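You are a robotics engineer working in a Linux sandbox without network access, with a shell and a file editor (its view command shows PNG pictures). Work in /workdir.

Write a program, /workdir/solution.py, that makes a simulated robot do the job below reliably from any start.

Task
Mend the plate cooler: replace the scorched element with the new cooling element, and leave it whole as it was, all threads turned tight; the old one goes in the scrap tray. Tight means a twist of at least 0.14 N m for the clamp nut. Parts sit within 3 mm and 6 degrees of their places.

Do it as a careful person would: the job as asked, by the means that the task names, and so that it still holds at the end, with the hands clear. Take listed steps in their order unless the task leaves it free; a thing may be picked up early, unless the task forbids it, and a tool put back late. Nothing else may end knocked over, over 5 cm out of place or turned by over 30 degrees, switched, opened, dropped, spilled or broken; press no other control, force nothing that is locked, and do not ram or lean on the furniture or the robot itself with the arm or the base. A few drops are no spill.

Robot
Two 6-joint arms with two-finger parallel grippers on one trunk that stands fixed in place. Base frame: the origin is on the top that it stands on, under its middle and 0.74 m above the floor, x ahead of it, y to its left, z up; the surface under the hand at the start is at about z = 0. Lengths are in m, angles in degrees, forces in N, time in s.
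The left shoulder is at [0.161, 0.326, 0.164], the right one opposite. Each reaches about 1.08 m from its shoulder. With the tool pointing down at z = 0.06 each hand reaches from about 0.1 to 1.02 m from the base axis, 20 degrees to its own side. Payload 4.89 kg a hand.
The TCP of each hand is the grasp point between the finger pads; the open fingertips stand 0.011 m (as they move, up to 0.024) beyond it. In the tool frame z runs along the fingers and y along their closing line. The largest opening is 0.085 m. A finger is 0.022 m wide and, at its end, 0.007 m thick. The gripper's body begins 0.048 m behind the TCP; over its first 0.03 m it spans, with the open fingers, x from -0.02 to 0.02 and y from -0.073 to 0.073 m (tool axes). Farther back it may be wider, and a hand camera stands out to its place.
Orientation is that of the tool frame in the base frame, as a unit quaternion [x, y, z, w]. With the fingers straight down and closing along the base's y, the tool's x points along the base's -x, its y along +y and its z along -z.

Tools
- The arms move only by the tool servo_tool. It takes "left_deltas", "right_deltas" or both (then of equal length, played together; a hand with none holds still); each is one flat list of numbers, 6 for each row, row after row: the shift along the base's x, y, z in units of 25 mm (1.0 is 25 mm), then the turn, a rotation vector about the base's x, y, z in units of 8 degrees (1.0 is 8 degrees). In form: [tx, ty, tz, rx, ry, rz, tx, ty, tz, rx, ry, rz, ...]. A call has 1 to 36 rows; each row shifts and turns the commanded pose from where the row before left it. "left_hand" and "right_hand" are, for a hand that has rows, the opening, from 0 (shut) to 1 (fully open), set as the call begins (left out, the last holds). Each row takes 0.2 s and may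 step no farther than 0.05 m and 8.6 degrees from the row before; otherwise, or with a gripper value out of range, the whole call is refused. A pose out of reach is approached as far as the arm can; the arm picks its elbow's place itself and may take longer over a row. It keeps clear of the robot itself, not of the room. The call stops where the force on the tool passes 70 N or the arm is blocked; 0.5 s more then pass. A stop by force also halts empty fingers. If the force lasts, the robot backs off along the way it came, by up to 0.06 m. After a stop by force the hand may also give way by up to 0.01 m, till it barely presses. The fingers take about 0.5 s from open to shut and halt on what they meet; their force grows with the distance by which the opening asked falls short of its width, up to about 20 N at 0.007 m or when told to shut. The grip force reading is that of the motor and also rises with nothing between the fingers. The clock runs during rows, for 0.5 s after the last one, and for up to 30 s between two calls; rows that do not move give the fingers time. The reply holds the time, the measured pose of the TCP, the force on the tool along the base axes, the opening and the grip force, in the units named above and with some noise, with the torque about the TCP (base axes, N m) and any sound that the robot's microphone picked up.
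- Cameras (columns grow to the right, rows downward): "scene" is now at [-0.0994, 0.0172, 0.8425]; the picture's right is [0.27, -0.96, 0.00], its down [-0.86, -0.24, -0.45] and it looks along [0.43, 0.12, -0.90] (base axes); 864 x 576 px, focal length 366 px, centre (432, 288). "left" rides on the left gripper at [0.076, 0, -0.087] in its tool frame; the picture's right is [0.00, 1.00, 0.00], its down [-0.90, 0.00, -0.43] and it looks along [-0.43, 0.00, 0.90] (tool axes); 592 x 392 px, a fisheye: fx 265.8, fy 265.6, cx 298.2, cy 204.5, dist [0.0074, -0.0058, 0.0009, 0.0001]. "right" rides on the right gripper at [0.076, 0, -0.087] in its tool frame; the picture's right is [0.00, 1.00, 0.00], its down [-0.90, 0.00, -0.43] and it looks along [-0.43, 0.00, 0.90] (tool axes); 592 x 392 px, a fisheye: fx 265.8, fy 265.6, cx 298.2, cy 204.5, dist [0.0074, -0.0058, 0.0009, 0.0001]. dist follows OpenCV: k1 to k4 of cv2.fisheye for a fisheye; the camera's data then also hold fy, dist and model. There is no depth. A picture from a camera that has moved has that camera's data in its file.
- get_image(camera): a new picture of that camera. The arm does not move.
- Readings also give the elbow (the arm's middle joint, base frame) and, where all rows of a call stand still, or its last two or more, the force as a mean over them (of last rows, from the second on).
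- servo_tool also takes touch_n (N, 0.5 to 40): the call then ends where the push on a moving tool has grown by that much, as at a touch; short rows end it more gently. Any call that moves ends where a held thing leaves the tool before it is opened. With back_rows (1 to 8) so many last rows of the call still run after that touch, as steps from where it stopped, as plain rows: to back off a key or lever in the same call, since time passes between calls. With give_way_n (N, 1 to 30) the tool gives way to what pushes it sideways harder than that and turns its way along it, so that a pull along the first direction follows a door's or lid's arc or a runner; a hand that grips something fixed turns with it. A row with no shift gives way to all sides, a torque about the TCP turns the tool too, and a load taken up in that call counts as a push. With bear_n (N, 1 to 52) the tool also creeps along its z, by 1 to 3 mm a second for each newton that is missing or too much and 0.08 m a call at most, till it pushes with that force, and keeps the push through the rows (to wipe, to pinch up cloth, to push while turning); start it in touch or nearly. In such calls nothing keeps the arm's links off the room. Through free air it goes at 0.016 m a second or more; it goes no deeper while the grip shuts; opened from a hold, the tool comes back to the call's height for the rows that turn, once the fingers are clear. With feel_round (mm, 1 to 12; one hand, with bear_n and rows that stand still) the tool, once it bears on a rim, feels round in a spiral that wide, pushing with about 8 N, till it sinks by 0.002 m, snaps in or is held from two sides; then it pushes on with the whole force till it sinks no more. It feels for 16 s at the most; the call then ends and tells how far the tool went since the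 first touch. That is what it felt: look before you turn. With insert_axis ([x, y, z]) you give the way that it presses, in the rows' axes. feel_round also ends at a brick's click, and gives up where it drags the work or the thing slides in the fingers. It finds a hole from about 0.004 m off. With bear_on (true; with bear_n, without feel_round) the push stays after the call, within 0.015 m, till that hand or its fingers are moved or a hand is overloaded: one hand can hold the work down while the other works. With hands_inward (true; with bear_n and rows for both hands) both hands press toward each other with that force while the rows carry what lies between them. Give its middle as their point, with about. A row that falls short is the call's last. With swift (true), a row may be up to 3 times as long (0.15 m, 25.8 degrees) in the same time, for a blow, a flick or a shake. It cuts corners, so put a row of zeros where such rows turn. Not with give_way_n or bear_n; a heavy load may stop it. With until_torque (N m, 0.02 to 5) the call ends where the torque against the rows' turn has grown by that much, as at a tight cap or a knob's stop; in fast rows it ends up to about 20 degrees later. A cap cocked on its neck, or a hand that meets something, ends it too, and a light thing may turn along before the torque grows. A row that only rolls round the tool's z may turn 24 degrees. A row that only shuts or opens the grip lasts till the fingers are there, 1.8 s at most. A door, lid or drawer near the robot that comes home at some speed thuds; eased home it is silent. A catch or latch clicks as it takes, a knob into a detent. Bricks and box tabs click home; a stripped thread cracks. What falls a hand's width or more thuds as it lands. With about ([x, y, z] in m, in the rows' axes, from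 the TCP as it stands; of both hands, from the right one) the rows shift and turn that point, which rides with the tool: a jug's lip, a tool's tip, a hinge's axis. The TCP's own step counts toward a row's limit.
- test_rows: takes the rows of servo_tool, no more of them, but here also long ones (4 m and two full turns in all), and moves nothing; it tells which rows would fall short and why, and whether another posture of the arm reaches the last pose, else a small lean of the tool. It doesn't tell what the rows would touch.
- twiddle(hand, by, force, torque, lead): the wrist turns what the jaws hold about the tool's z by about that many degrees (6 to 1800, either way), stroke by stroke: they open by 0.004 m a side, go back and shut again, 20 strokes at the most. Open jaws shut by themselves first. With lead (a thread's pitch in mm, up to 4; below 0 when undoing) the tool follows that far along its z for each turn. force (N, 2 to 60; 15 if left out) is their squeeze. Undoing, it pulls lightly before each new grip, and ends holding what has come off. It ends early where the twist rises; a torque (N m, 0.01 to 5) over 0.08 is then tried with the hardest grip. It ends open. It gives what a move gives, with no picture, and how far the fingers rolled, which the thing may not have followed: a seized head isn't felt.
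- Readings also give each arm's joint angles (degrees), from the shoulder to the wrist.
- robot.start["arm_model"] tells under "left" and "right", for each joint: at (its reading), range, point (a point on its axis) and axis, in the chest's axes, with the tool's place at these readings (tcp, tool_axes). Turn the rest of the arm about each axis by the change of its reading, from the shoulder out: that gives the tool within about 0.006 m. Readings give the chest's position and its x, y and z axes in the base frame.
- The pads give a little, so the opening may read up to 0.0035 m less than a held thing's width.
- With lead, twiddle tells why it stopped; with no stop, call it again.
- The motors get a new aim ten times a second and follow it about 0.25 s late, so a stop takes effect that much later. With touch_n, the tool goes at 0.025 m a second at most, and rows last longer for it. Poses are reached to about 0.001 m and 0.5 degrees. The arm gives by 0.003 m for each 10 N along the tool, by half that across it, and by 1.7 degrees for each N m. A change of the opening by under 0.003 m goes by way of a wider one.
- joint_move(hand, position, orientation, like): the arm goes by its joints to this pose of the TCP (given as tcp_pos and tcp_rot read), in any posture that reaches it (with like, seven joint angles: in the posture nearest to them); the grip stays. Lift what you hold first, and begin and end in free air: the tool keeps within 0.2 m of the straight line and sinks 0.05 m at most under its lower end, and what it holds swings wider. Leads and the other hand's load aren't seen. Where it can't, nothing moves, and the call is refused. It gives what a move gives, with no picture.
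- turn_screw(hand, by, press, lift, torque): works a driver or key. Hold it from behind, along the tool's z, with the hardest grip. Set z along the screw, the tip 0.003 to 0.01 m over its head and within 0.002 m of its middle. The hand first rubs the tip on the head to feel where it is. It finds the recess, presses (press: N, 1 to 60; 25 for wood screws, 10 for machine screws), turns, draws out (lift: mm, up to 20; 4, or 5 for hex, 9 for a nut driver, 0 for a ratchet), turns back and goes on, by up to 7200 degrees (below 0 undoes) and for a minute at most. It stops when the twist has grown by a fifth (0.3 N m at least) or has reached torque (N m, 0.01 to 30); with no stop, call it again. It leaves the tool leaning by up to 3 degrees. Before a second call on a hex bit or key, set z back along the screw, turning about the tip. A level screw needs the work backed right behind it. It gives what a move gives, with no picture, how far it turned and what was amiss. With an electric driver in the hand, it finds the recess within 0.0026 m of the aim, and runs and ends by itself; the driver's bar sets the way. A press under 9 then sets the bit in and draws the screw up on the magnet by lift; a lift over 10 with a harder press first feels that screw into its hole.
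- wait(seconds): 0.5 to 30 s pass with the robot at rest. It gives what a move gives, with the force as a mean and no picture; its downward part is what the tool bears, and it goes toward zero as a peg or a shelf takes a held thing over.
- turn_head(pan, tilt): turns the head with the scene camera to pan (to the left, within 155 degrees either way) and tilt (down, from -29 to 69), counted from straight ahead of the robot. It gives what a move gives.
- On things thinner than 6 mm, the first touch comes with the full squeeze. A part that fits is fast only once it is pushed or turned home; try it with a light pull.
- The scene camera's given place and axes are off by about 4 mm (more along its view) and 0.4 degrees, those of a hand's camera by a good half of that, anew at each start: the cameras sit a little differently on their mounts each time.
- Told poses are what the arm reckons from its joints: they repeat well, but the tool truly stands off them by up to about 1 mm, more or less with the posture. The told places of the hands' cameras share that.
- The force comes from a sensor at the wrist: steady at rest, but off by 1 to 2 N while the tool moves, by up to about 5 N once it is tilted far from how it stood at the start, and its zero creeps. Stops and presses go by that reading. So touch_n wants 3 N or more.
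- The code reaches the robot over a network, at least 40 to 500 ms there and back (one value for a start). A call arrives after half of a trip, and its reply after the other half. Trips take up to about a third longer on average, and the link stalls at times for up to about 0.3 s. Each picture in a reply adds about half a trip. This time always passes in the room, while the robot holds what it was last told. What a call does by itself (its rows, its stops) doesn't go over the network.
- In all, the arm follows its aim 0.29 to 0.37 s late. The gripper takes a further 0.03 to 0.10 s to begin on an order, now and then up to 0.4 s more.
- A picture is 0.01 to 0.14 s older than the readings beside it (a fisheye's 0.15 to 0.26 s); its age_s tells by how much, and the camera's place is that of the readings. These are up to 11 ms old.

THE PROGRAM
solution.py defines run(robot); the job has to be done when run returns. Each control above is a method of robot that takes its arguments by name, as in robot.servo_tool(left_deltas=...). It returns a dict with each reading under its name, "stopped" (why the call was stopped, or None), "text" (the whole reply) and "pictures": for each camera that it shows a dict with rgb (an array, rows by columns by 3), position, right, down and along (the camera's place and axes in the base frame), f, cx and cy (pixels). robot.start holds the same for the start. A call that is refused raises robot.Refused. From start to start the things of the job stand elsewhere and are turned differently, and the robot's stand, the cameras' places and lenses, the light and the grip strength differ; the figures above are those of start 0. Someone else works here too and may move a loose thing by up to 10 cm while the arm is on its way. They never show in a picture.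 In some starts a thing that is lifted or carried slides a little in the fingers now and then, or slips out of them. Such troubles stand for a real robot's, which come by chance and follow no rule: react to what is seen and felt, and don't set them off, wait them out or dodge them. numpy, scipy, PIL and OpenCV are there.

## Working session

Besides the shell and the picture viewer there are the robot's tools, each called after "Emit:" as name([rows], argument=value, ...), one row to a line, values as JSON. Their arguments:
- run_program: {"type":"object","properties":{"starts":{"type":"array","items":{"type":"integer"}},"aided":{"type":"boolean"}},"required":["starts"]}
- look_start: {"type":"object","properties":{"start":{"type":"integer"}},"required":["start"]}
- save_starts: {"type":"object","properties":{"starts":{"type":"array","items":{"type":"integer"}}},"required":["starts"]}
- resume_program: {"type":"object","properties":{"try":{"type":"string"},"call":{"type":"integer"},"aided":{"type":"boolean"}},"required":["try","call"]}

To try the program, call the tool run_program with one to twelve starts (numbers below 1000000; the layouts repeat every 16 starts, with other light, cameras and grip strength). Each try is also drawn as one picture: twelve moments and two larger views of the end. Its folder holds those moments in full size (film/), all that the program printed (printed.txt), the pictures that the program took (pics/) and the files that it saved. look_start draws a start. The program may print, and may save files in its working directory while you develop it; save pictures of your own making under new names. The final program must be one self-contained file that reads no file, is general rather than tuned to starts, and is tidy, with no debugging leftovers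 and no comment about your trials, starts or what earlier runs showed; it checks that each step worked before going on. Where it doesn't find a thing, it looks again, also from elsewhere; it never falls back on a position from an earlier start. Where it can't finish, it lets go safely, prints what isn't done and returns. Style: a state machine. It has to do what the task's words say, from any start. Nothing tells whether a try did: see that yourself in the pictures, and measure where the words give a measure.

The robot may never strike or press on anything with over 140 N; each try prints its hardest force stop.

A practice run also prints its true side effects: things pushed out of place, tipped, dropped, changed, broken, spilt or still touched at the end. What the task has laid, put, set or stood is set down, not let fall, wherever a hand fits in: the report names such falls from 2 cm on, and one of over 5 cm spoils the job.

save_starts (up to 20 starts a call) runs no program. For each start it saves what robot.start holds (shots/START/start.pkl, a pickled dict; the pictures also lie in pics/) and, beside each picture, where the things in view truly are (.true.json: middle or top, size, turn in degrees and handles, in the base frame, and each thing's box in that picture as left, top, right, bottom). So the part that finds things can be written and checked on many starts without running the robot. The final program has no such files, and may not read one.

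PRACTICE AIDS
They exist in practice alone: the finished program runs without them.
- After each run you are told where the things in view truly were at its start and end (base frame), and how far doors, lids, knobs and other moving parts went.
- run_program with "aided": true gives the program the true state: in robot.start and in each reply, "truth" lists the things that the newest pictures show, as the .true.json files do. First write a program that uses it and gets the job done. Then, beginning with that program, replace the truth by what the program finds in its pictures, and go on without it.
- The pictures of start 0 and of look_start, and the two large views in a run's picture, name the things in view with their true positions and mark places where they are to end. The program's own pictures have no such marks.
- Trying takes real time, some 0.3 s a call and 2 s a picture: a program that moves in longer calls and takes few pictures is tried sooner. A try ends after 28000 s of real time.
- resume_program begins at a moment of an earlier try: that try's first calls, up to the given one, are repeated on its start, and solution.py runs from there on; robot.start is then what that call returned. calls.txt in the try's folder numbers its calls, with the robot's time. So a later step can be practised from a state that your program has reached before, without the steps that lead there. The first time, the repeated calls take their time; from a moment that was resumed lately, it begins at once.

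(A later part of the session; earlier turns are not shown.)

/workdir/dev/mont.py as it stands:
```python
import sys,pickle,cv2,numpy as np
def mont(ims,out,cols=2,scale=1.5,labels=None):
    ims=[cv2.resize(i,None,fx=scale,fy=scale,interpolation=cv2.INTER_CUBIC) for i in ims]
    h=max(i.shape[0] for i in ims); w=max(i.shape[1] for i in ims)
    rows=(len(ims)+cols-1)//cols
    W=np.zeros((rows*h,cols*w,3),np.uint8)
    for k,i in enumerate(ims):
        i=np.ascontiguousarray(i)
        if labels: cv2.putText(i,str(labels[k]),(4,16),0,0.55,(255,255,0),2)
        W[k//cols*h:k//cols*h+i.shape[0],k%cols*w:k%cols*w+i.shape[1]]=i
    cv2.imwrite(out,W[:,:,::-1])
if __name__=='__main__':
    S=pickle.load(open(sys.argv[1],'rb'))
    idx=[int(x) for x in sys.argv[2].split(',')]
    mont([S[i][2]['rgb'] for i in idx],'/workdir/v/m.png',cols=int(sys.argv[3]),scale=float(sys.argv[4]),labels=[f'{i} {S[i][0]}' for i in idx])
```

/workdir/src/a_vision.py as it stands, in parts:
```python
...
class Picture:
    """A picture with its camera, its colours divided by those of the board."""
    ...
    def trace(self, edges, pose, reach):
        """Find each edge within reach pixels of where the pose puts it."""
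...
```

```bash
        """Feel with shut fingers for a face that should be at the height top. Gives its height, or None."""
        tips = fingertips(0)
        self.travel(xy, self.cooler[3], top + tips + leeway - self.floor, opening=0.0)
        touch = self.arm.touch_down(top + tips - leeway)
        return None if touch is None else touch - tips

    def seat(self, part):
        offset = turned((part.stud * STUD_OFFSET,) * 2, self.cooler[3])
        return pose_at(self.cooler[:2] + offset, self.floor + part.kind.seat, self.cooler[3])

    # ------------------------------------------------------------ finding things

    def measure_cooler(self):
        """The cooler has play in its frame, so find its plate anew."""
        for height in (TRAVEL, TRAVEL + 0.04):
            picture = self.look_down_on(self.cooler, self.cooler[3], height)
            plate, support = fit([picture], PLATE, self.cooler + self.plate_offset)
            if support > 0.55:
                self.cooler = plate - self.plate_offset
                return picture
        raise Setback("the cooler's plate does not lie as it did")

    def outlooks(self, near):
        """Pictures from above a place, then from farther and farther round it."""
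        yield self.look_down_on(near, self.cooler[3], OVERVIEW - 0.07, opening=0.0)
        for offset in ((-0.04, 0), (0, 0.18), (0, -0.2), (0.1, 0), (-0.12, 0)):
            yield self.look_down_on(self.cooler[:2] + offset, 0, OVERVIEW)

    def find_tray(self):
        near = self.cooler if self.tray is None else self.tray
        for picture in self.outlooks(near):
            for rough in picture.search(TRAY, near, 0.45, self.floor)[:2]:
                if self.arm.reaches(rough) and self.see_tray(self.look_down_on(rough, self.cooler[3], 0.2), rough):
                    return
        raise Stuck("the scrap tray is not to be found")

    def see_tray(self, picture, near):
        for pose in picture.search(TRAY, near, 0.13, self.floor):
            if picture.share("orange", pose + [0, 0, 0.01, 0, 0, 0], 0.04) > 0.6:
                self.tray = pose
                return True
        return False

    def sightings(self, picture, part, radius):
        """Rough poses of what may be the part, leaving out the other things of its colour."""
        others = [other.pose if other.place != "fitted" else self.seat(other) for other in self.parts
                  if other is not part and other.kind is part.kind]
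        for rough in picture.search(part.kind, part.pose, radius, part.pose[2]):
            pixel = picture.project(rough[:3] + [0, 0, part.kind.height / 2])
            if all(np.linalg.norm(picture.project(other[:3] + [0, 0, part.kind.height / 2]) - pixel) > 8
                   for other in others):
                yield rough

    def measure(self, pictures, kind, rough, free):
        """The best fit of a rough pose, or None; the heat sink may lie either way round."""
        turns = (0, 90) if kind.symmetry == 180 else (0,)
        fits = [fit(pictures, kind, rough + [0, 0, 0, turn, 0, 0], free) for turn in turns]
        pose, support = max(fits, key=lambda result: result[1])
        return pose if support > 0.55 else None

    def find(self, part):
        """Search for a loose part and measure, from two sides, where and how high it lies."""
        kind = part.kind
        for outlook in self.outlooks(part.pose):
            for rough in self.sightings(outlook, part, 0.45):
                if kind is NEW_ELEMENT and apart(rough, self.cooler) < 0.07 or not self.arm.reaches(rough):
                    continue
                pictures = [self.look_down_on(rough[:2] + turned((-0.02, side), self.cooler[3]), self.cooler[3], TRAVEL)
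                            for side in (-0.04, 0.04)]
                seen = [picture.search(kind, rough, 0.04, rough[2]) for picture in pictures]
                if all(seen):
                    pose = self.measure(pictures, kind, triangulate(pictures, kind, seen[0][0], seen[1][0]), (0, 1, 2, 3))
                    if pose is not None:
                        part.pose, part.place = pose, "aside"
                        return
        raise Stuck(f"the {kind.name} is not to be found")

    # ------------------------------------------------------------ room on the board

    def block(self, pose, half_x, half_y):
        inside = abs(turned(self.places - pose[:2], -self.cooler[3])) < (half_x, half_y)
        self.free &= ~inside.all(axis=-1)

    def bare_spot(self, kind):
        """The nearest place on the bare board with room for the part, the fingers and the hand."""
        room = np.array([kind.half + 14 * MM, kind.opening * FULL_OPENING / 2 + 22 * MM])
        cells = 2 * np.ceil(room / MAP_CELL).astype(int) + 1
        fits = cv2.erode(self.free.astype(np.uint8), np.ones(cells, np.uint8), borderValue=0) > 0
        offset = turned(self.places - self.cooler[:2], -self.cooler[3])
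        fits &= (abs(offset[..., 1]) > 0.125) & (offset[..., 0] > -0.03) & (offset[..., 0] < 0.145)
        fits &= np.linalg.norm(self.places - self.arm.axis, axis=-1) < REACH - 0.04
        if not fits.any():
            raise Stuck(f"there is no room for the {kind.name} on the board")
        nearest = np.linalg.norm(offset[fits], axis=-1).argmin()
        return pose_at(self.places[fits][nearest], self.floor, self.cooler[3]), room

    def grasp_yaw(self, part):
        """The yaw at which the hand keeps best clear of the things round a part."""
        kind, half = part.kind, part.kind.opening * FULL_OPENING / 2
        hand = [(x, side * y, z) for side in (-1, 1) for x in (-12 * MM, 0, 12 * MM)
                for y, z in ((half, -0.022), (half + 9 * MM, -0.022), (half + 25 * MM, 0.01), (0.045, 0.04), (0.075, 0.04))]
        hand = np.array(hand + [(-x, y, 0.055) for x in (0.05, 0.08, 0.11) for y in (-0.03, 0, 0.03)])
        things = [(self.cooler, 0.035, NUT.seat + NUT.height), (self.cooler, 0.063, PLATE.height),
                  (self.tray, TRAY.half, TRAY.height)]
        things += [(other.pose, other.kind.half + 2 * MM, other.kind.height)
                   for other in self.parts if other is not part and other.place == "aside"]

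        def cost(yaw):
            points = placed(hand, pose_at(part.pose, part.pose[2] + kind.hold, yaw))
            hits = sum(((abs(turned(points[:, :2] - pose[:2], -pose[3])) < size).all(axis=1)
                        & (points[:, 2] < pose[2] + height)).sum() for pose, size, height in things)
            return hits + abs(yaw - self.cooler[3]) / 200

        yaws = part.pose[3] + np.arange(-360, 360, kind.symmetry or 15) if kind.symmetry else self.cooler[3] + np.arange(-180, 195, 15)
        return min((yaw for yaw in yaws if -100 < yaw < 185), key=cost)

    # ------------------------------------------------------------ states: getting ready

    def make_room(self):
        reading = swing_left_arm_back(self.robot)
        if reading["stopped"]:
            raise Stuck("the left arm cannot make room")
        self.arm.move(ASIDE, 0, opening=0.0)
        return self.find_cooler

    def find_cooler(self):
        """Look for the blue guard with the head camera, and from above for its two red nuts."""
        middle = pose_at((0.4, 0.1), 0.0)
        for pan, tilt in ((20, 65), (0, 55), (45, 55), (-30, 55)):
            self.robot.turn_head(pan=pan, tilt=tilt)
            shot = self.robot.get_image(camera="scene")["pictures"]["scene"]
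            scene = Picture(shot, board=Picture(shot).usual_colour(middle, 0.3))
            for rough in scene.search(GUARD, middle, 0.55, GUARD.seat):
                if scene.share("red", rough, 0.06) > 0.01 and self.arm.reaches(rough) and self.see_cooler(rough):
                    return self.calibrate
            self.arm.move(ASIDE, 0)
        raise Stuck("the cooler is not to be found")

    def see_cooler(self, rough):
        self.cooler = pose_at(rough, 0.0)
        self.board_colour = np.ones(3)
        self.board_colour = self.look_down_on(rough, 0, OVERVIEW).usual_colour(self.cooler, 0.13)
        picture = self.picture()
        for guard in picture.search(GUARD, rough, 0.06, rough[2]):
            guard, support = fit([picture], GUARD, guard, (0, 1, 2, 3))
            nuts = picture.search(NUT, guard, 0.045, guard[2] - GUARD.seat + NUT.seat)
            if support > 0.6 and len(nuts) == 2:
                across = nuts[0] - nuts[1]
                quarters = np.round((np.degrees(np.arctan2(across[1], across[0])) - 45 - guard[3]) / 90)
                self.cooler = pose_at(guard, guard[2] - GUARD.seat, wrapped(guard[3] + 90 * quarters, 180))
                return True
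        self.cooler = None
        return False

    def calibrate(self):
        """Find the hand camera's true place from views of the cooler, and the guard's height by touch."""
        guard, pictures, poses = self.cooler + [0, 0, GUARD.seat, 0, 0, 0], [], []
        views = [(0, (-0.02, side), 0.19) for side in (0.1, -0.1)]
        views += [(yaw, offset, height) for yaw in (-90, 0, 90, 180)
                  for offset, height in (((0, 0), 0.155), ((-0.08, 0), 0.21))]
        for yaw, offset, height in views:
            picture = self.look_down_on(guard[:2] + turned(offset, yaw), yaw, height)
            for rough in picture.search(GUARD, guard, 0.02, guard[2])[:1]:
                pose, support = fit([picture], GUARD, pose_at(rough, guard[2], guard[3]), (0, 1, 2, 3))
                if support > 0.6:
                    pictures.append(picture)
                    poses.append(pose)
        if len(pictures) < 7:
            raise Setback("the guard was not seen from all sides")
        guard = np.mean(poses, axis=0)
        top = self.probe(guard, guard[2] + GUARD.height, leeway=14 * MM)
        if top is None:
            raise Setback("the guard was not felt")
        mount, cooler, miss = fit_mount(pictures, poses, top)
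        if miss > 0.4:
            raise Setback("the views of the cooler do not agree")
        self.mount, self.cooler = mount, cooler
        self.measure_cooler()
        self.cooler, self.plate_offset = cooler, self.cooler - cooler
        return self.survey

    def survey(self):
        """Find the scrap tray and the new element, and map the bare board."""
        picture = self.look_down_on(self.cooler[:2] - (0.02, 0), 0, OVERVIEW + 0.03)
        rgb, clear, self.places = picture.plan(self.cooler, 0.42, MAP_CELL)
        self.free = cv2.medianBlur((colour_mask(cv2.blur(rgb, (3, 3)), "board") & clear).astype(np.uint8), 3) > 0
        self.find_tray()
        self.new.pose = self.cooler.copy()
        self.find(self.new)
        self.block(self.tray, 0.065, 0.065)
        self.block(self.new.pose, 0.05, 0.06)
        return self.next_step

    # ------------------------------------------------------------ states: the plan

    def next_step(self):
        while self.plan and self.part.place == self.plan[0][1]:
            print(f"{self.part.kind.name}: {self.part.place}")
            self.plan.pop(0)
            self.tries = 0
        self.tries += 1
        if self.tries > TRIES:
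            raise Stuck("the same step has failed again and again")
        if self.free is None or self.new.pose is None:
            return self.find_cooler
        if not self.plan:
            return self.inspect
        part, goal = self.plan[0]
        if part.place == "hand":
            onward = {"aside": self.lay_aside, "tray": self.scrap, "fitted": self.fit_on}
            return self.start_nut if part.kind is NUT and goal == "fitted" else onward[goal]
        if part.place == "fitted":
            return self.unscrew if part.kind is NUT else self.lift_off
        return self.run_down if part.place == "started" else self.pick_up

    def go_round(self, kind, pose, yaw):
        """Bring the open fingers down round a part."""
        z = pose[2] + kind.hold
        self.travel(pose, yaw, z + kind.height + 4 * MM - self.floor, opening=kind.opening)
        if self.arm.level(z, step=5 * MM, touch_n=6) and self.arm.position[2] > z + 2 * MM:
            raise Setback(f"the fingers met something on their way round the {kind.name}")

    def take(self, pose):
        """The fingers are shut on the part, which lies at the pose."""
        ahead = turned(pose[:2] - self.arm.position[:2], -self.arm.heading)[0]
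        held = pose_at(self.arm.position[:2] + turned((ahead, 0), self.arm.heading), pose[2], self.arm.heading)
        self.grip = Grip(held, self.picture(), ahead, self.arm.position[2] - pose[2])
        self.arm.load, self.part.place = self.part.kind, "hand"

    def unscrew(self):
        arm = self.arm
        self.measure_cooler()
        nut = self.seat(self.part)
        self.travel(nut, self.cooler[3])
        low, high = arm.yaw_limits()
        self.go_round(NUT, nut, low)
        for _ in range(12):
            arm.grasp(NUT)
            arm.roll(high - low)
            if not self.thread_holds():
                self.take(pose_at(arm.position, arm.position[2] - NUT.hold))
                arm.level(self.floor + TRAVEL, step=0.008)
                return self.next_step
            nut[2] += PITCH * (high - low) / 360
            arm.level(nut[2] + NUT.hold)
            arm.roll(low - high, wait=1, opening=0.36)
        raise Setback("the nut does not come off")

    def thread_holds(self):
        """Draw the held nut up, a little at a time, till its thread is felt to hold it."""
        for _ in range(3):
            self.arm.level(self.arm.aim[2] + 2 * MM, settle=3)
            if self.arm.pull > 1.7:
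                return True
        return False

    def lift_off(self):
        kind = self.part.kind
        if kind is OLD_ELEMENT:
            self.find_tray()
        self.measure_cooler()
        pose = self.seat(self.part)
        self.go_round(kind, pose, pose[3])
        self.arm.grasp(kind)
        self.take(pose)
        self.arm.level(self.floor + TRAVEL, step=0.007)
        return self.next_step

    def set_down(self, spot, yaw, leeway):
        """Lower the held part till it is borne, and let go."""
        part, z = self.part, spot[2] + self.grip.height
        self.arm.level(z + leeway, step=0.02)
        touch = self.arm.touch_down(z - 0.015)
        if touch is None:
            raise Setback(f"nothing bears the {part.kind.name}")
        part.pose = pose_at(self.arm.position[:2] + turned((self.grip.ahead, 0), yaw), spot[2], yaw)
        self.arm.release(part.kind)
        return touch - z

    def lay_aside(self):
        part = self.part
        spot, room = self.bare_spot(part.kind)
        self.block(spot, part.kind.half + 4 * MM, part.kind.half + 4 * MM)
        self.travel(spot, spot[3])
        if self.picture().share("board", spot - [*turned((part.kind.half / 2, 0), spot[3]), 0, 0, 0, 0], part.kind.half) < 0.8:
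            self.block(spot, *room)
            raise Setback("something lies on the spot")
        self.set_down(spot, spot[3], 0.012)
        part.place = "aside"
        return self.next_step

    def scrap(self):
        yaw = self.cooler[3]
        if not self.see_tray(self.look_down_on(self.tray, yaw, 0.17), self.tray):
            self.lay_aside()
            self.find_tray()
            return self.next_step
        self.travel(self.tray, yaw)
        self.set_down(self.tray + [0, 0, 4 * MM, 0, 0, 0], yaw, 0.025)
        self.old.place = "tray" if self.in_tray() else "astray"
        return self.next_step

    def in_tray(self):
        picture = self.look_down_on(self.tray, self.cooler[3], 0.17)
        return self.see_tray(picture, self.tray) and picture.share("scorched", self.tray + [0, 0, 0.01, 0, 0, 0], 0.035) > 0.04

    def pick_up(self):
        part, kind = self.part, self.part.kind
        if part.place == "astray":
            self.find(part)
        yaw = self.grasp_yaw(part)
        self.travel(part.pose, yaw, TRAVEL if kind.symmetry else 0.1, opening=kind.opening)
        picture = self.picture()
        rough = next(self.sightings(picture, part, 0.012), None)
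        pose = None if rough is None else self.measure([picture], kind, pose_at(rough, *part.pose[2:4]), (0, 1, 3))
        if pose is None or apart(pose, part.pose) > 8 * MM or abs(wrapped(pose[3] - part.pose[3], 360)) > 8:
            part.place = "astray"
            raise Setback(f"the {kind.name} does not lie where it did")
        yaw += pose[3] - part.pose[3]
        part.pose, part.place = pose, "astray"
        self.arm.move([*pose[:2], pose[2] + kind.hold + kind.height + 4 * MM], yaw, step=0.02, settle=1)
        if self.arm.level(pose[2] + kind.hold, step=5 * MM, touch_n=6) and self.arm.position[2] > pose[2] + kind.hold + 2 * MM:
            raise Setback(f"the fingers met something on their way round the {kind.name}")
        self.arm.grasp(kind)
        self.take(pose)
        return self.next_step

    def bring_over(self, yaw, rim):
        """Bring the held part over its seat, just above a rim. Tells whether it is still held as it was grasped."""
        kind, seat = self.part.kind, self.seat(self.part)
        spot = seat[:2] - turned((self.grip.ahead, 0), yaw)
        height = rim + self.grip.height + 6 * MM
        if kind is NEW_ELEMENT:
            self.travel(spot + turned((0.06, 0), yaw), yaw)
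        else:
            self.travel(spot, yaw, height)
        if slide(self.grip.picture, self.picture(), kind, self.grip.pose) > 1.2 and self.tries < TRIES - 5:
            print(f"The {kind.name} has slid in the fingers.")
            return False
        if kind is NEW_ELEMENT:
            self.travel(spot, yaw, height)
        return True

    def feel_for_hole(self):
        self.arm.play([STILL] * 3, bear_n=6, feel_round=3)

    def fit_on(self):
        arm, part, kind = self.arm, self.part, self.part.kind
        seat = self.seat(part)
        rim = kind.seat + kind.height if kind is NEW_ELEMENT else STUD_TOP
        if not self.bring_over(seat[3], rim):
            return self.lay_aside
        home = seat[2] + self.grip.height
        arm.touch_down(home - 3 * MM, force=4)
        if arm.position[2] > home + 1.5 * MM:
            self.feel_for_hole()
            arm.touch_down(home - 3 * MM, force=4)
        if arm.position[2] > home + 3 * MM:
            print(f"The {kind.name} does not go home.")
            arm.level(self.floor + TRAVEL, step=0.007)
            return self.lay_aside
        arm.release(kind)
        part.place = "fitted"
        if not self.sits_well(part):
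            return self.lift_off
        return self.next_step

    def sits_well(self, part):
        """Check a fitted part by the height of its top or, for a collar, by sight."""
        kind, top = part.kind, self.seat(part)[2] + part.kind.height
        felt = top if kind is COLLAR else self.probe(self.seat(part), top)
        picture = self.measure_cooler()
        if kind is COLLAR and picture.share("yellow", self.seat(part) + [0, 0, kind.height, 0, 0, 0], kind.half) < 0.25:
            felt = None
        if felt is None or abs(felt - top) > 1.5 * MM:
            print(f"The {kind.name} does not sit well.")
            return False
        return True

    def start_nut(self):
        """Set the nut on its stud and turn it till a pull shows that the thread has taken it."""
        arm = self.arm
        self.travel(self.seat(self.part), arm.yaw)
        low, high = arm.yaw_limits()
        if not self.bring_over(high, STUD_TOP):
            return self.lay_aside
        on_rim = self.floor + STUD_TOP + self.grip.height
        arm.touch_down(on_rim - 8 * MM)
        if arm.position[2] > on_rim - 1.3 * MM:
            self.feel_for_hole()
        for _ in range(3):
            z = arm.position[2]
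            arm.level(z - MM)
            arm.roll(low - high, until_torque=0.08)
            if self.thread_holds():
                arm.level(z - MM)
                arm.load, self.part.place = None, "started"
                return self.next_step
            arm.roll(high - arm.yaw)
            arm.touch_down(on_rim - 8 * MM)
        print("The nut does not take the thread.")
        return self.lay_aside

    def run_down(self):
        """Turn a started nut down in long, light strokes, then tight."""
        arm, seat = self.arm, self.seat(self.part)
        low, high = arm.yaw_limits()
        if apart(arm.position, seat) > 3 * MM or arm.position[2] > seat[2] + NUT.hold + 8 * MM:
            self.go_round(NUT, seat + [0, 0, 2 * MM, 0, 0, 0], high)
        for _ in range(9):
            arm.roll(high - arm.yaw, wait=1, opening=0.36)
            arm.move([*seat[:2], max(arm.aim[2] - PITCH * (high - low) / 360, seat[2] + NUT.hold)])
            arm.grasp(NUT, opening=0.2)
            if arm.roll(low - high, until_torque=0.08):
                break
        if not any(arm.tighten() for _ in range(4)):
            raise Setback("the nut does not get tight")
        self.part.place = "fitted"
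        return self.next_step if self.sits_well(self.part) else self.unscrew

    # ------------------------------------------------------------ states: the end

    def inspect(self):
        """Try both nuts once more and see that the old element still lies in the tray."""
        for nut in self.nuts:
            self.go_round(NUT, self.seat(nut), self.cooler[3])
            if not any(self.arm.tighten() for _ in range(2)):
                raise Setback("a nut is not tight")
        self.find_tray()
        if not self.in_tray():
            self.old.place = "astray"
            self.plan.append((self.old, "tray"))
            raise Setback("the scorched element is not in the tray")
        print("The cooler is mended.")
        return self.withdraw

    def give_up(self):
        for part, goal in self.plan:
            print(f"Not done: {part.kind.name} to be {'fitted' if goal == 'fitted' else 'taken off'}.")
        if self.arm.load:
            self.travel(self.part.pose if self.part.pose is not None else self.arm.aim, self.cooler[3])
            self.set_down(self.cooler, self.cooler[3], 0.03)
        return self.withdraw

    def withdraw(self):
        self.arm.level(max(self.arm.aim[2], OVERVIEW), step=0.015)


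def run(robot):
    Job(robot).run()
E
python - <<'E'
s=open('/workdir/src/c_job.py').read()
s=s.replace('''@dataclass(eq=False)
class Part:''','''@dataclass
class Grip:
    """How a part was grasped."""
    pose: np.ndarray
    picture: Picture
    ahead: float            # of the TCP, across the fingers' closing line
    height: float           # of the TCP above its underside


@dataclass(eq=False)
class Part:''').replace('TRIES = 14 ','MAP_CELL = 3 * MM\nTRIES = 14 ')
open('/workdir/src/c_job.py','w').write(s)
s=open('/workdir/src/a_vision.py').read()
s=s.replace('''    def share(self, colour''','''    def usual_colour(self, pose, half):
        rgb, clear, _ = self.plan(pose, half, half / 50)
        return np.median(rgb[clear], axis=0)

    def share(self, colour''')
s=s.replace('''def fit(pictures, kind''','''def triangulate(pictures, kind, first, second):
    """The pose that two pictures agree on, from the rough poses that they gave for one height."""
    middle = [0, 0, 0.7 * kind.height]
    pixels = [picture.project(pose[:3] + middle) for picture, pose in zip(pictures, (first, second))]
    point = least_squares(lambda point: np.concatenate(
        [picture.project(point + middle) - pixel for picture, pixel in zip(pictures, pixels)]), first[:3]).x
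    return pose_at(point, point[2], first[3])


def fit(pictures, kind''')
open('/workdir/src/a_vision.py','w').write(s)
E
cat > src/z_debug.py <<'E'


# ================= development wrapper =================
import time as _time, pickle as _pickle, traceback as _tb, os as _os
np.set_printoptions(suppress=True, precision=1, linewidth=220)
_K = np.array([1000, 1000, 1000, 1, 1, 1])


class _Spy:
    def __init__(s, robot):
        s._r = robot; s.start = robot.start; s.Refused = robot.Refused; s.n = 0; s.pic = 0; s.truth = {}; s.t0 = _time.time(); s.clock = 0
        s.f = open('trace.txt', 'w')
    def log(s, *a):
        print(*a, file=s.f, flush=True)
    def __getattr__(s, name):
        def call(**kw):
            rep = getattr(s._r, name)(**kw); s.n += 1
            if name == 'get_image':
                s.pic += 1
                T = [f"{t['name']}:{np.round(np.array(t['centre']) * 1000).astype(int).tolist()},{t.get('yaw')},{t.get('tilt')}".replace(' ', '') for t in rep.get('truth', []) if 'centre' in t and any(k in t['name'] for k in ('nut', 'collar', 'guard', 'fan', 'sink', 'element', 'plate', 'tray'))]
                new = [t for t in T if t not in s.truth]; s.truth = {t: 1 for t in T} | {t: 1 for t in s.truth if not any(t.split(':')[0] == u.split(':')[0] for u in T)}
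                s.log(f'  #{s.n} pic', ' '.join(new)); return rep
            s.clock = rep['clock']
            o = {k: v for k, v in kw.items() if 'deltas' not in k}
            d = np.array(kw.get('right_deltas', [0] * 6)).reshape(-1, 6)
            extra = [l for l in rep['text'].split('\n') if l and not l.startswith(('left', 'right', 'chest', 'head', 'clock', 'stopped'))]
            s.log(f"  #{s.n} t={rep['clock']:.0f} {name[:5]} {len(d)}r d={(d.sum(0) * ROW_UNITS * _K)[[0,1,2,5]]} {o or ''} p={np.array(rep['right_tcp_pos']) * 1000} F={rep['right_wrist_force']} Tz={rep['right_wrist_torque'][2]} w={rep['right_opening'] * 1000:.1f} g={rep['right_gripper_force']} {(rep['stopped'] or '')[:150]} {extra or ''}")
            return rep
        return call


def run(robot):
    spy = _Spy(robot); G = globals(); plain = print
    def both(*a):
        spy.log('PRINT', *a)
        if not str(a[0]).endswith(('aside', 'fitted', 'tray')): plain(f'[{spy.n}]', *a)
    G['print'] = lambda *a, **k: plain(*a, **k) if k else both(*a)
    def wrap(owner, name, show):
        f = owner[name] if isinstance(owner, dict) else getattr(owner, name)
        def g(*a, **k):
            r = f(*a, **k); spy.log('   ', name, show(a, r)); return r
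        owner.__setitem__(name, g) if isinstance(owner, dict) else setattr(owner, name, g)
    wrap(G, 'fit', lambda a, r: f'{a[1].name} {np.round(r[0] * _K, 2).tolist()} {r[1]:.2f}')
    wrap(G, 'slide', lambda a, r: f'{a[2].name} {r:.2f}')
    wrap(G, 'fit_mount', lambda a, r: f'{np.round(r[0] * _K, 2).tolist()} {np.round(r[1] * _K, 2).tolist()} {r[2]:.2f}')
    wrap(Picture, 'search', lambda a, r: f'{a[1].name} {[(p * _K)[:4] for p in r]}'.replace('array', ''))
    wrap(Picture, 'share', lambda a, r: f'{a[1]} {r:.2f}')
    wrap(Job, 'probe', lambda a, r: f'{None if r is None else round((r - a[2]) * 1000, 1)}')
    for name in STATES:
        def deco(f, name=name):
            def g(self):
                spy.log(f'STATE {name} {self.part.kind.name if self.plan else ""} call={spy.n} real={_time.time() - spy.t0:.0f}')
                _pickle.dump((self.mount, self.board_colour), open('cal.pkl', 'wb'))
                if name == 'next_step':
                    _pickle.dump({k: v for k, v in vars(self).items() if k not in ('robot', 'arm', 'grip', 'parts', 'plan', 'nuts', 'old', 'new')}
                                 | {'P': [(p.place, p.pose) for p in self.parts], 'left': len(self.plan)}, open(f'state_{spy.n:04d}.pkl', 'wb')) if self.tries == 0 or True else 0
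                return f(self)
            return g
        setattr(Job, name, deco(getattr(Job, name)))
    try:
        Job(spy).run()
    except Exception:
        plain(_tb.format_exc()); spy.log(_tb.format_exc())
    plain(f'end t={spy.clock:.0f} calls={spy.n} real={_time.time() - spy.t0:.0f}')


STATES = ['make_room', 'find_cooler', 'calibrate', 'survey', 'unscrew', 'lift_off', 'lay_aside', 'scrap', 'pick_up', 'fit_on', 'start_nut', 'run_down', 'inspect', 'give_up', 'withdraw']
E
cat > build.sh <<'E'
#!/bin/bash
cd /workdir
if [ "$1" = final ]; then cat src/a_vision.py src/b_arm.py src/c_job.py > solution.py; else cat src/a_vision.py src/b_arm.py src/c_job.py src/z_debug.py > solution.py; fi
python -c "import ast;ast.parse(open('solution.py').read())" && python -c "import solution" && wc -l solution.py
E
chmod +x build.sh; ./build.sh; python -m pyflakes solution.py 2>&1 | head; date
```

```text
1123 solution.py
python3.13: No module named pyflakes
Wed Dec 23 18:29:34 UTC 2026
```

Emit:
run_program(starts=[2,7], aided=true)

```text
start 2: the program ran to its end; ended at 560 s after 393 calls; force stops 0; side effects: none; picture: runs/010_start2/film.png
truly, at the start (base frame, m): cooling element middle [0.265, 0.36, 0.022], turned -90.0 degrees; heat sink middle [0.3, 0.17, 0.053], turned -90.0 degrees; square fan middle [0.3, 0.17, 0.075], turned -90.0 degrees; filter guard middle [0.3, 0.17, 0.09], turned -90.0 degrees; stud collar middle [0.325, 0.195, 0.1], turned -90.0 degrees; stud collar middle [0.275, 0.145, 0.1], turned -90.0 degrees; clamp nut middle [0.325, 0.195, 0.113], turned -90.0 degrees; clamp nut middle [0.275, 0.145, 0.113], turned -90.0 degrees; scrap tray top [0.27, -0.05, 0.015], turned 90.0 degrees; cooler leaflet middle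 [0.617, 0.158, 0.133], turned -91.0 degrees; grey work sock middle [0.39, 0.701, 0.003], its own corners (two of the hem, then the upper outer ends) [[0.575, 0.649, 0.006], [0.391, 0.79, 0.001], [0.189, 0.693, 0.002], [0.227, 0.622, 0.005]], the middle of its top edge [0.413, 0.689, 0.002], 100% lying open; grey work sock middle [0.39, 0.826, 0.003], its own corners (two of the hem, then the upper outer ends) [[0.575, 0.774, 0.006], [0.391, 0.915, 0.001], [0.189, 0.818, 0.002], [0.227, 0.747, 0.005]], the middle of its top edge [0.413, 0.814, 0.002], 100% lying open; beige project board middle [0.34, 0.17, 0.01], turned -90.0 degrees; scrap tray middle [0.27, -0.05, 0.02], turned -90.0 degrees; cold plate middle [0.3, 0.17, 0.062], turned -90.0 degrees
truly, at the end (base frame, m): cooling element middle [0.265, 0.36, 0.022], turned -90.0 degrees; heat sink middle [0.385, -0.124, 0.023], turned -90.0 degrees; square fan middle [0.384, -0.028, 0.021], turned -90.0 degrees; filter guard middle [0.434, 0.301, 0.016], turned -90.0 degrees; stud collar middle [0.402, 0.047, 0.017], turned -48.0 degrees; stud collar middle [0.379, 0.302, 0.017], turned -25.0 degrees; clamp nut middle [0.368, 0.047, 0.019], turned 114.0 degrees; clamp nut middle [0.342, 0.298, 0.019], turned 114.0 degrees; scorched element middle [0.301, -0.163, 0.013], turned -90.0 degrees; scrap tray top [0.27, -0.05, 0.015], turned 90.0 degrees; scrap tray middle [0.27, -0.05, 0.02], turned -90.0 degrees; orange t-shirt middle [0.363, -0.357, 0.048], its own corners (two of the hem, then the upper outer ends) [[0.354, -0.263, 0.007], [0.382, -0.367, 0.006], [0.233, -0.277, 0.016], [0.422, -0.287, 0.005]], the middle of its top edge [0.33, -0.467, 0.009], 12% lying open; washing basket middle [0.34, -0.475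, 0.043], turned -180.0 degrees; cold plate middle [0.3, 0.171, 0.062], turned -90.0 degrees; beige project board middle [0.34, 0.171, 0.01], turned -90.0 degrees; cooler leaflet middle [0.617, 0.158, 0.133], turned -91.0 degrees
[303] Trying again: the scorched element does not lie where it did.
[337] Trying again: the hand does not reach the place.
[344] Trying again: the hand does not reach the place.
[348] Trying again: the hand does not reach the place.
[385] Trying again: the hand does not reach the place.
[386] Trying again: the hand does not reach the place.
[387] Trying again: the hand does not reach the place.
[388] Trying again: the hand does not reach the place.
[389] Trying again: the hand does not reach the place.
[390] Trying again: the hand does not reach the place.
[391] Trying again: the hand does not reach the place.
[392] Trying again: the hand does not reach the place.
[392] Stopping: the same step has failed again and again.
[392] Not done: scorched element to be taken off.
[392] Not done: new element to be fitted.
[392] Not done: heat sink to be fitted.
[392] Not done: fan to be fitted.
[392] Not done: guard to be fitted.
[392] Not done: collar to be fitted.
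[392] Not done: collar to be fitted.
[392] Not done: clamp nut to be fitted.
[392] Not done: clamp nut to be fitted.
end t=560 calls=393 real=648

start 7: the program ran to its end; ended at 110 s after 86 calls; force stops 0; side effects: none; picture: runs/010_start7/film.png
truly, at the start (base frame, m): cooling element middle [0.215, 0.31, 0.022], turned -90.0 degrees; heat sink middle [0.25, 0.12, 0.053], turned -90.0 degrees; square fan middle [0.25, 0.12, 0.075], turned -90.0 degrees; filter guard middle [0.25, 0.12, 0.09], turned -90.0 degrees; stud collar middle [0.275, 0.145, 0.1], turned -90.0 degrees; stud collar middle [0.225, 0.095, 0.1], turned -90.0 degrees; clamp nut middle [0.275, 0.145, 0.113], turned -90.0 degrees; clamp nut middle [0.225, 0.095, 0.113], turned -90.0 degrees; scrap tray top [0.22, -0.1, 0.015], turned 90.0 degrees; orange t-shirt middle [0.333, -0.411, 0.046], its own corners (two of the hem, then the upper outer ends) [[0.326, -0.315, 0.008], [0.352, -0.421, 0.006], [0.202, -0.329, 0.016], [0.395, -0.341, 0.005]], the middle of its top edge [0.296, -0.521, 0.008], 12% lying open; grey work sock middle [0.341, 0.651, 0.003], its own corners (two of the hem, then the upper outer ends) [[0.525, 0.599, 0.006], [0.341, 0.74, 0.001], [0.139, 0.643, 0.002], [0.177, 0.572, 0.005]], the middle of its top edge [0.363, 0.639, 0.002], 100% lying open; cooler leaflet middle [0.565, 0.12, 0.133], turned -90.0 degrees; washing basket middle [0.308, -0.527, 0.043], turned 178.0 degrees; scrap tray middle [0.22, -0.1, 0.02], turned -90.0 degrees; beige project board middle [0.29, 0.12, 0.01], turned -90.0 degrees
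truly, at the end (base frame, m): cooling element middle [0.215, 0.31, 0.022], turned -90.0 degrees; heat sink middle [0.25, 0.12, 0.053], turned -90.0 degrees; square fan middle [0.25, 0.12, 0.075], turned -90.0 degrees; filter guard middle [0.25, 0.12, 0.09], turned -90.0 degrees; stud collar middle [0.275, 0.145, 0.1], turned -90.0 degrees; stud collar middle [0.225, 0.095, 0.1], turned -90.0 degrees; clamp nut middle [0.275, 0.145, 0.113], turned -90.0 degrees; clamp nut middle [0.225, 0.095, 0.113], turned -90.0 degrees; scrap tray top [0.22, -0.1, 0.015], turned 90.0 degrees; scrap tray middle [0.22, -0.1, 0.02], turned -90.0 degrees; cold plate middle [0.25, 0.12, 0.062], turned -90.0 degrees; beige project board middle [0.29, 0.12, 0.01], turned -90.0 degrees; orange t-shirt middle [0.333, -0.411, 0.046], its own corners (two of the hem, then the upper outer ends) [[0.326, -0.315, 0.008], [0.352, -0.421, 0.006], [0.202, -0.329, 0.016], [0.395, -0.341, 0.005]], the middle of its top edge [0.296, -0.521, 0.008], 12% lying open; cooler leaflet middle [0.565, 0.12, 0.133], turned -90.0 degrees; green wiping cloth middle [0.017, 0.776, 0.02], its own corners [[-0.006, 0.851, 0.01], [-0.076, 0.706, 0.005], [0.106, 0.707, 0.014], [0.085, 0.851, 0.042]], 30% lying open; cloth basket middle [0.015, 0.695, 0.025], turned -90.0 degrees
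[85] Stopping: the scrap tray is not to be found.
[85] Not done: clamp nut to be taken off.
[85] Not done: clamp nut to be taken off.
[85] Not done: collar to be taken off.
[85] Not done: collar to be taken off.
[85] Not done: guard to be taken off.
[85] Not done: fan to be taken off.
[85] Not done: heat sink to be taken off.
[85] Not done: scorched element to be taken off.
[85] Not done: new element to be fitted.
[85] Not done: heat sink to be fitted.
[85] Not done: fan to be fitted.
[85] Not done: guard to be fitted.
[85] Not done: collar to be fitted.
[85] Not done: collar to be fitted.
[85] Not done: clamp nut to be fitted.
[85] Not done: clamp nut to be fitted.
end t=110 calls=86 real=112
```

```bash
cd /workdir; grep -v "^  #" runs/010_start7/trace.txt | sed -n '/STATE survey/,/STATE give/p' | cut -c1-200 | head -20; echo; grep -v "^  #" runs/010_start2/trace.txt | sed -n '/STATE survey/,$p' | cut -c1-170 | head -120
```

```text
STATE survey clamp nut call=46 real=66
    search scrap tray [([ 220.7, -100.2,   11.3,    0. ])]
    search scrap tray [([ 222.5, -102. ,   11.3,    0. ])]
    share orange 0.46
    search scrap tray [([ 220.7, -100.2,   11.3,    0. ])]
    search scrap tray [([ 222.5, -102. ,   11.3,    5. ])]
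    share orange 0.50
    search scrap tray [([ 222.5, -100.2,   11.3,    0. ])]
    search scrap tray [([ 221.3, -102.6,   11.3,    0. ])]
    share orange 0.49
    search scrap tray [([ 220.7, -100.2,   11.3,    0. ])]
    search scrap tray [([ 222.5, -102. ,   11.3,    5. ])]
    share orange 0.49
    search scrap tray [([ 231. , -101.7,   11.3,    0. ])]
    search scrap tray [([ 222.9, -101.7,   11.3,   -5. ])]
    share orange 0.45
    search scrap tray [([ 222.5, -100.2,   11.3,    0. ])]
    search scrap tray [([ 220.7, -102. ,   11.3,    0. ])]
    share orange 0.42
PRINT Stopping: the scrap tray is not to be found.

STATE survey clamp nut call=46 real=59
    search scrap tray [([270.4, -47.9,  11.7,   0. ])]
    search scrap tray [([272.2, -49.7,  11.7,   5. ])]
    share orange 0.60
    search scrap tray [([270.4, -47.9,  11.7,   0. ])]
    search scrap tray [([272.2, -49.7,  11.7,   5. ])]
    share orange 0.66
    search new element [([264.4, 368.8,  11.7,   0. ]), ([268.4, 204.1,  11.7,   0. ])]
    search new element [([266.5, 363.1,  11.7,   0. ])]
    search new element [([266.5, 361. ,  11.7,   0. ])]
    fit new element [265.35, 361.65, 20.91, 0.21, 0.0, 0.0] 1.00
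STATE unscrew clamp nut call=70 real=84
    fit plate [300.84, 171.81, 11.7, 0.0, 0.0, 0.0] 0.80
STATE lay_aside clamp nut call=119 real=224
    share board 1.00
PRINT clamp nut: aside
STATE unscrew clamp nut call=125 real=241
    fit plate [300.94, 172.69, 11.7, -0.06, 0.0, 0.0] 0.91
STATE lay_aside clamp nut call=173 real=391
    share board 1.00
PRINT clamp nut: aside
STATE lift_off collar call=179 real=405
    fit plate [301.08, 172.7, 11.7, 0.09, 0.0, 0.0] 1.00
STATE lay_aside collar call=190 real=417
    share board 1.00
PRINT collar: aside
STATE lift_off collar call=196 real=425
    fit plate [301.43, 172.63, 11.7, -0.01, 0.0, 0.0] 1.00
STATE lay_aside collar call=207 real=436
    share board 1.00
PRINT collar: aside
STATE lift_off guard call=213 real=442
    fit plate [301.34, 172.78, 11.7, 0.02, 0.0, 0.0] 1.00
STATE lay_aside guard call=224 real=454
    share board 1.00
PRINT guard: aside
STATE lift_off fan call=230 real=461
    fit plate [300.98, 172.86, 11.7, 0.08, 0.0, 0.0] 1.00
STATE lay_aside fan call=241 real=474
    share board 1.00
PRINT fan: aside
STATE lift_off heat sink call=247 real=481
    fit plate [300.95, 172.85, 11.7, 0.06, 0.0, 0.0] 1.00
STATE lay_aside heat sink call=258 real=496
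    share board 1.00
PRINT heat sink: aside
STATE lift_off scorched element call=264 real=506
    search scrap tray [([270.4, -47.9,  11.7,   0. ]), ([ 396.3, -356. ,   11.7,    0. ]), ([ 302.1, -357.2,   11.7,    0. ])]
    search scrap tray [([272.2, -49.7,  11.7,   0. ])]
    share orange 0.58
    search scrap tray [([ 354.4, -436.8,   11.7,  -10. ]), ([ 397.8, -306.7,   11.7,   20. ])]
    share orange 0.98
    fit plate [301.0, 172.72, 11.7, 0.08, 0.0, 0.0] 1.00
STATE scrap scorched element call=284 real=527
    search scrap tray []
STATE lay_aside scorched element call=287 real=533
    share board 1.00
    search scrap tray [([ 410.5, -283.2,   11.7,   20. ]), ([273.6, -58.9,  11.7,   0. ])]
    search scrap tray [([ 376.8, -318.4,   11.7,  -10. ])]
    share orange 0.96
STATE pick_up scorched element call=300 real=549
    search scorched element []
PRINT Trying again: the scorched element does not lie where it did.
STATE pick_up scorched element call=303 real=551
    search scorched element [([ 457.9, -298.6,   11.7,    0. ])]
    search scorched element []
    search scorched element [([ 465.4, -266.8,   11.7,   -5. ]), ([ 440.1, -265.8,   11.7,    0. ])]
    search scorched element [([385.3, -13.1,  11.7,   0. ]), ([ 367.5, -238.3,   11.7,    0. ]), ([403.6, -13.6,  11.7,   0. ]), ([ 464.7, -258. ,   11.7,    0. ])]
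    search scorched element []
    search scorched element []
    search scorched element []
    search scorched element []
    search scorched element []
    search scorched element []
PRINT Trying again: the hand does not reach the place.
STATE pick_up scorched element call=337 real=584
    search scorched element [([375.5, -42.4,  11.7,   0. ])]
PRINT Trying again: the hand does not reach the place.
STATE pick_up scorched element call=344 real=591
    search scorched element []
PRINT Trying again: the hand does not reach the place.
STATE pick_up scorched element call=348 real=597
    search scorched element [([375.1, -41.5,  11.7,   0. ]), ([ 457.9, -297.9,   11.7,    0. ])]
    search scorched element []
    search scorched element []
    search scorched element []
    search scorched element [([ 473.9, -269.3,   11.7,  -10. ]), ([ 442.2, -267.9,   11.7,    0. ])]
    search scorched element [([ 347.8, -238. ,   11.7,    0. ]), ([ 463.5, -254.2,   11.7,    0. ]), ([399.8, -13.4,  11.7,   0. ]), ([ 317.9, -237.2,   11.7,    0. ])]
    search scorched element [([ 319.9, -260.6,   11.7,    0. ])]
    search scorched element []
    search scorched element [([ 474.6, -252.3,   11.7,    0. ]), ([ 441.4, -252.1,   11.7,    0. ])]
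    search scorched element [([ 472.5, -287.7,   11.7,    0. ])]
    fit scorched element [464.69, -261.61, 80.54, -0.04, 0.0, 0.0] 0.26
    search scorched element []
    search scorched element []
PRINT Trying again: the hand does not reach the place.
STATE pick_up scorched element call=385 real=641
PRINT Trying again: the hand does not reach the place.
STATE pick_up scorched element call=386 real=642
PRINT Trying again: the hand does not reach the place.
STATE pick_up scorched element call=387 real=643
PRINT Trying again: the hand does not reach the place.
STATE pick_up scorched element call=388 real=644
PRINT Trying again: the hand does not reach the place.
STATE pick_up scorched element call=389 real=645
PRINT Trying again: the hand does not reach the place.
STATE pick_up scorched element call=390 real=645
PRINT Trying again: the hand does not reach the place.
STATE pick_up scorched element call=391 real=646
PRINT Trying again: the hand does not reach the place.
PRINT Stopping: the same step has failed again and again.
STATE give_up scorched element call=392 real=647
PRINT Not done: scorched element to be taken off.
PRINT Not done: new element to be fitted.
PRINT Not done: heat sink to be fitted.
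PRINT Not done: fan to be fitted.
PRINT Not done: guard to be fitted.
PRINT Not done: collar to be fitted.
PRINT Not done: collar to be fitted.
PRINT Not done: clamp nut to be fitted.
```

```bash
cd /workdir; grep "^  #33[3-9] \|^  #34[0-4] \|^  #38[3-7] " runs/010_start2/trace.txt | cut -c1-220; ls runs/010_start7/pics | head -40 | tr '\n' ' '; cat > dev/ld.py <<'E'
import sys,pickle,json,glob,time; sys.path.insert(0,'/workdir'); sys.path.insert(0,'/workdir/dev')
import numpy as np, cv2
exec(open('/workdir/src/a_vision.py').read())
from mont import mont
np.set_printoptions(suppress=True,precision=2,linewidth=200)
K=np.array([1000,1000,1000,1,1,1])
def pics(run):
    """call number -> file"""
    calls=[int(l.split()[0][1:]) for l in open(f'/workdir/runs/{run}/trace.txt') if l.startswith('  #') and l.split()[1]=='pic']
    F=sorted(f for f in glob.glob(f'/workdir/runs/{run}/pics/*.png') if not f.split('/')[-1].startswith('000'))
    return dict(zip(calls,F))
def shot(f):
    d=json.load(open(f[:-4]+'.json')); d['rgb']=cv2.imread(f)[:,:,::-1].copy(); return d
def pic(run,call):
    m,b=pickle.load(open(f'/workdir/runs/{run}/cal.pkl','rb')); return Picture(shot(pics(run)[call]),m,b)
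def show(run,calls,cols=3,scale=1,crop=None):
    P=pics(run); ims=[shot(P[c])['rgb'] for c in calls]
    if crop: ims=[i[crop[1]:crop[3],crop[0]:crop[2]] for i in ims]
    mont(ims,'/workdir/v/m.png',cols,scale,calls)
E
cat runs/010_start7/pics/$(ls runs/010_start7/pics | grep -v true | grep json | tail -1); grep " pic" runs/010_start7/trace.txt | cut -c1-12 | tr '\n' ' '
```

```text
  #333 pic 
  #334 t=494 servo 12r d=[  61.3 -324.4    0.     0. ]  p=[ 524.2 -295.1  158. ] F=[0.6, 0.4, -0.4] Tz=0.02 w=0.0 g=15.8  
  #335 t=494 servo 1r d=[0. 0. 0. 0.]  p=[ 524.3 -294.7  158. ] F=[0.8, 0.4, -0.6] Tz=0.01 w=0.0 g=15.4  
  #336 pic 
  #337 t=496 servo 3r d=[-0.3 80.   0.   0. ]  p=[ 524.  -214.1  158.2] F=[0.9, -0.1, -0.9] Tz=-0.01 w=0.0 g=15.5  
  #338 t=498 servo 6r d=[-142.3   55.2   53.     0. ] {'right_hand': 0.0} p=[ 381.5 -159.6  210.7] F=[1.2, 0.1, -0.3] Tz=0.0 w=0.0 g=15.8  
  #339 t=499 servo 1r d=[0. 0. 0. 0.]  p=[ 382.  -159.7  210.6] F=[1.1, -0.3, -0.3] Tz=0.02 w=0.0 g=15.4  
  #340 pic 
  #341 t=501 servo 4r d=[ 53.5  80.4 -53.    0. ]  p=[434.9 -78.8 158.1] F=[0.5, -0.3, -0.3] Tz=0.02 w=0.0 g=14.9  
  #342 t=502 servo 1r d=[0. 0. 0. 0.]  p=[434.8 -79.2 158.1] F=[0.8, -0.5, -0.3] Tz=0.01 w=0.0 g=15.5  
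  #343 pic 
  #344 t=503 servo 3r d=[-0.3 80.   0.   0. ]  p=[434.9   1.5 158. ] F=[0.9, -0.3, -0.4] Tz=-0.01 w=0.0 g=16.0  
  #383 t=548 servo 1r d=[0. 0. 0. 0.]  p=[458.   30.1 156.2] F=[1.0, -0.6, -0.7] Tz=0.02 w=0.0 g=15.7  
  #384 pic 
  #385 t=551 servo 11r d=[ -77.1 -301.8    0.    -0. ]  p=[ 381.4 -270.8  156.3] F=[0.7, 0.2, -0.6] Tz=-0.01 w=0.0 g=15.8  
  #386 t=553 servo 5r d=[ -0.4 112.3  53.    0. ] {'right_hand': 0.0} p=[ 380.8 -158.3  209.3] F=[1.1, -0.1, -0.7] Tz=0.01 w=0.0 g=15.2  
  #387 t=554 servo 1r d=[0. 0. 0. 0.] {'right_hand': 0.0} p=[ 381.1 -158.5  209.6] F=[0.7, -0.1, -0.7] Tz=0.02 w=0.0 g=15.7  
000_left.json 000_left.png 000_right.json 000_right.png 000_scene.json 000_scene.png 005_scene.json 005_scene.png 008_right.json 008_right.png 011_right.json 011_right.png 014_right.json 014_right.png 018_right.json 018_right.png 022_right.json 022_right.png 025_right.json 025_right.png 029_right.json 029_right.png 032_right.json 032_right.png 036_right.json 036_right.png 039_right.json 039_right.png 043_right.json 043_right.png 046_right.json 046_right.png 055_right.json 055_right.png 058_right.json 058_right.png 062_right.json 062_right.png 065_right.json 065_right.png {"position": [0.2256, -0.1012, 0.2978], "right": [-0.0057, 1.0, -0.0], "down": [0.9023, 0.0051, 0.431], "along": [0.431, 0.0025, -0.9023], "f": 265.8, "cx": 298.2, "cy": 204.5, "fy": 265.6, "dist": [0.0074, -0.0058, 0.0009, 0.0001], "model": "fisheye", "age_s": 0.229}  #4 pic coo   #7 pic col   #9 pic    #12 pic    #15 pic    #18 pic    #21 pic    #24 pic    #27 pic    #30 pic    #33 pic    #36 pic    #39 pic    #46 pic    #49 pic    #52 pic    #55 pic    #58 pic    #61 pic    #64 pic    #67 pic    #70 pic    #73 pic    #76 pic    #79 pic    #82 pic    #85 pic  
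```

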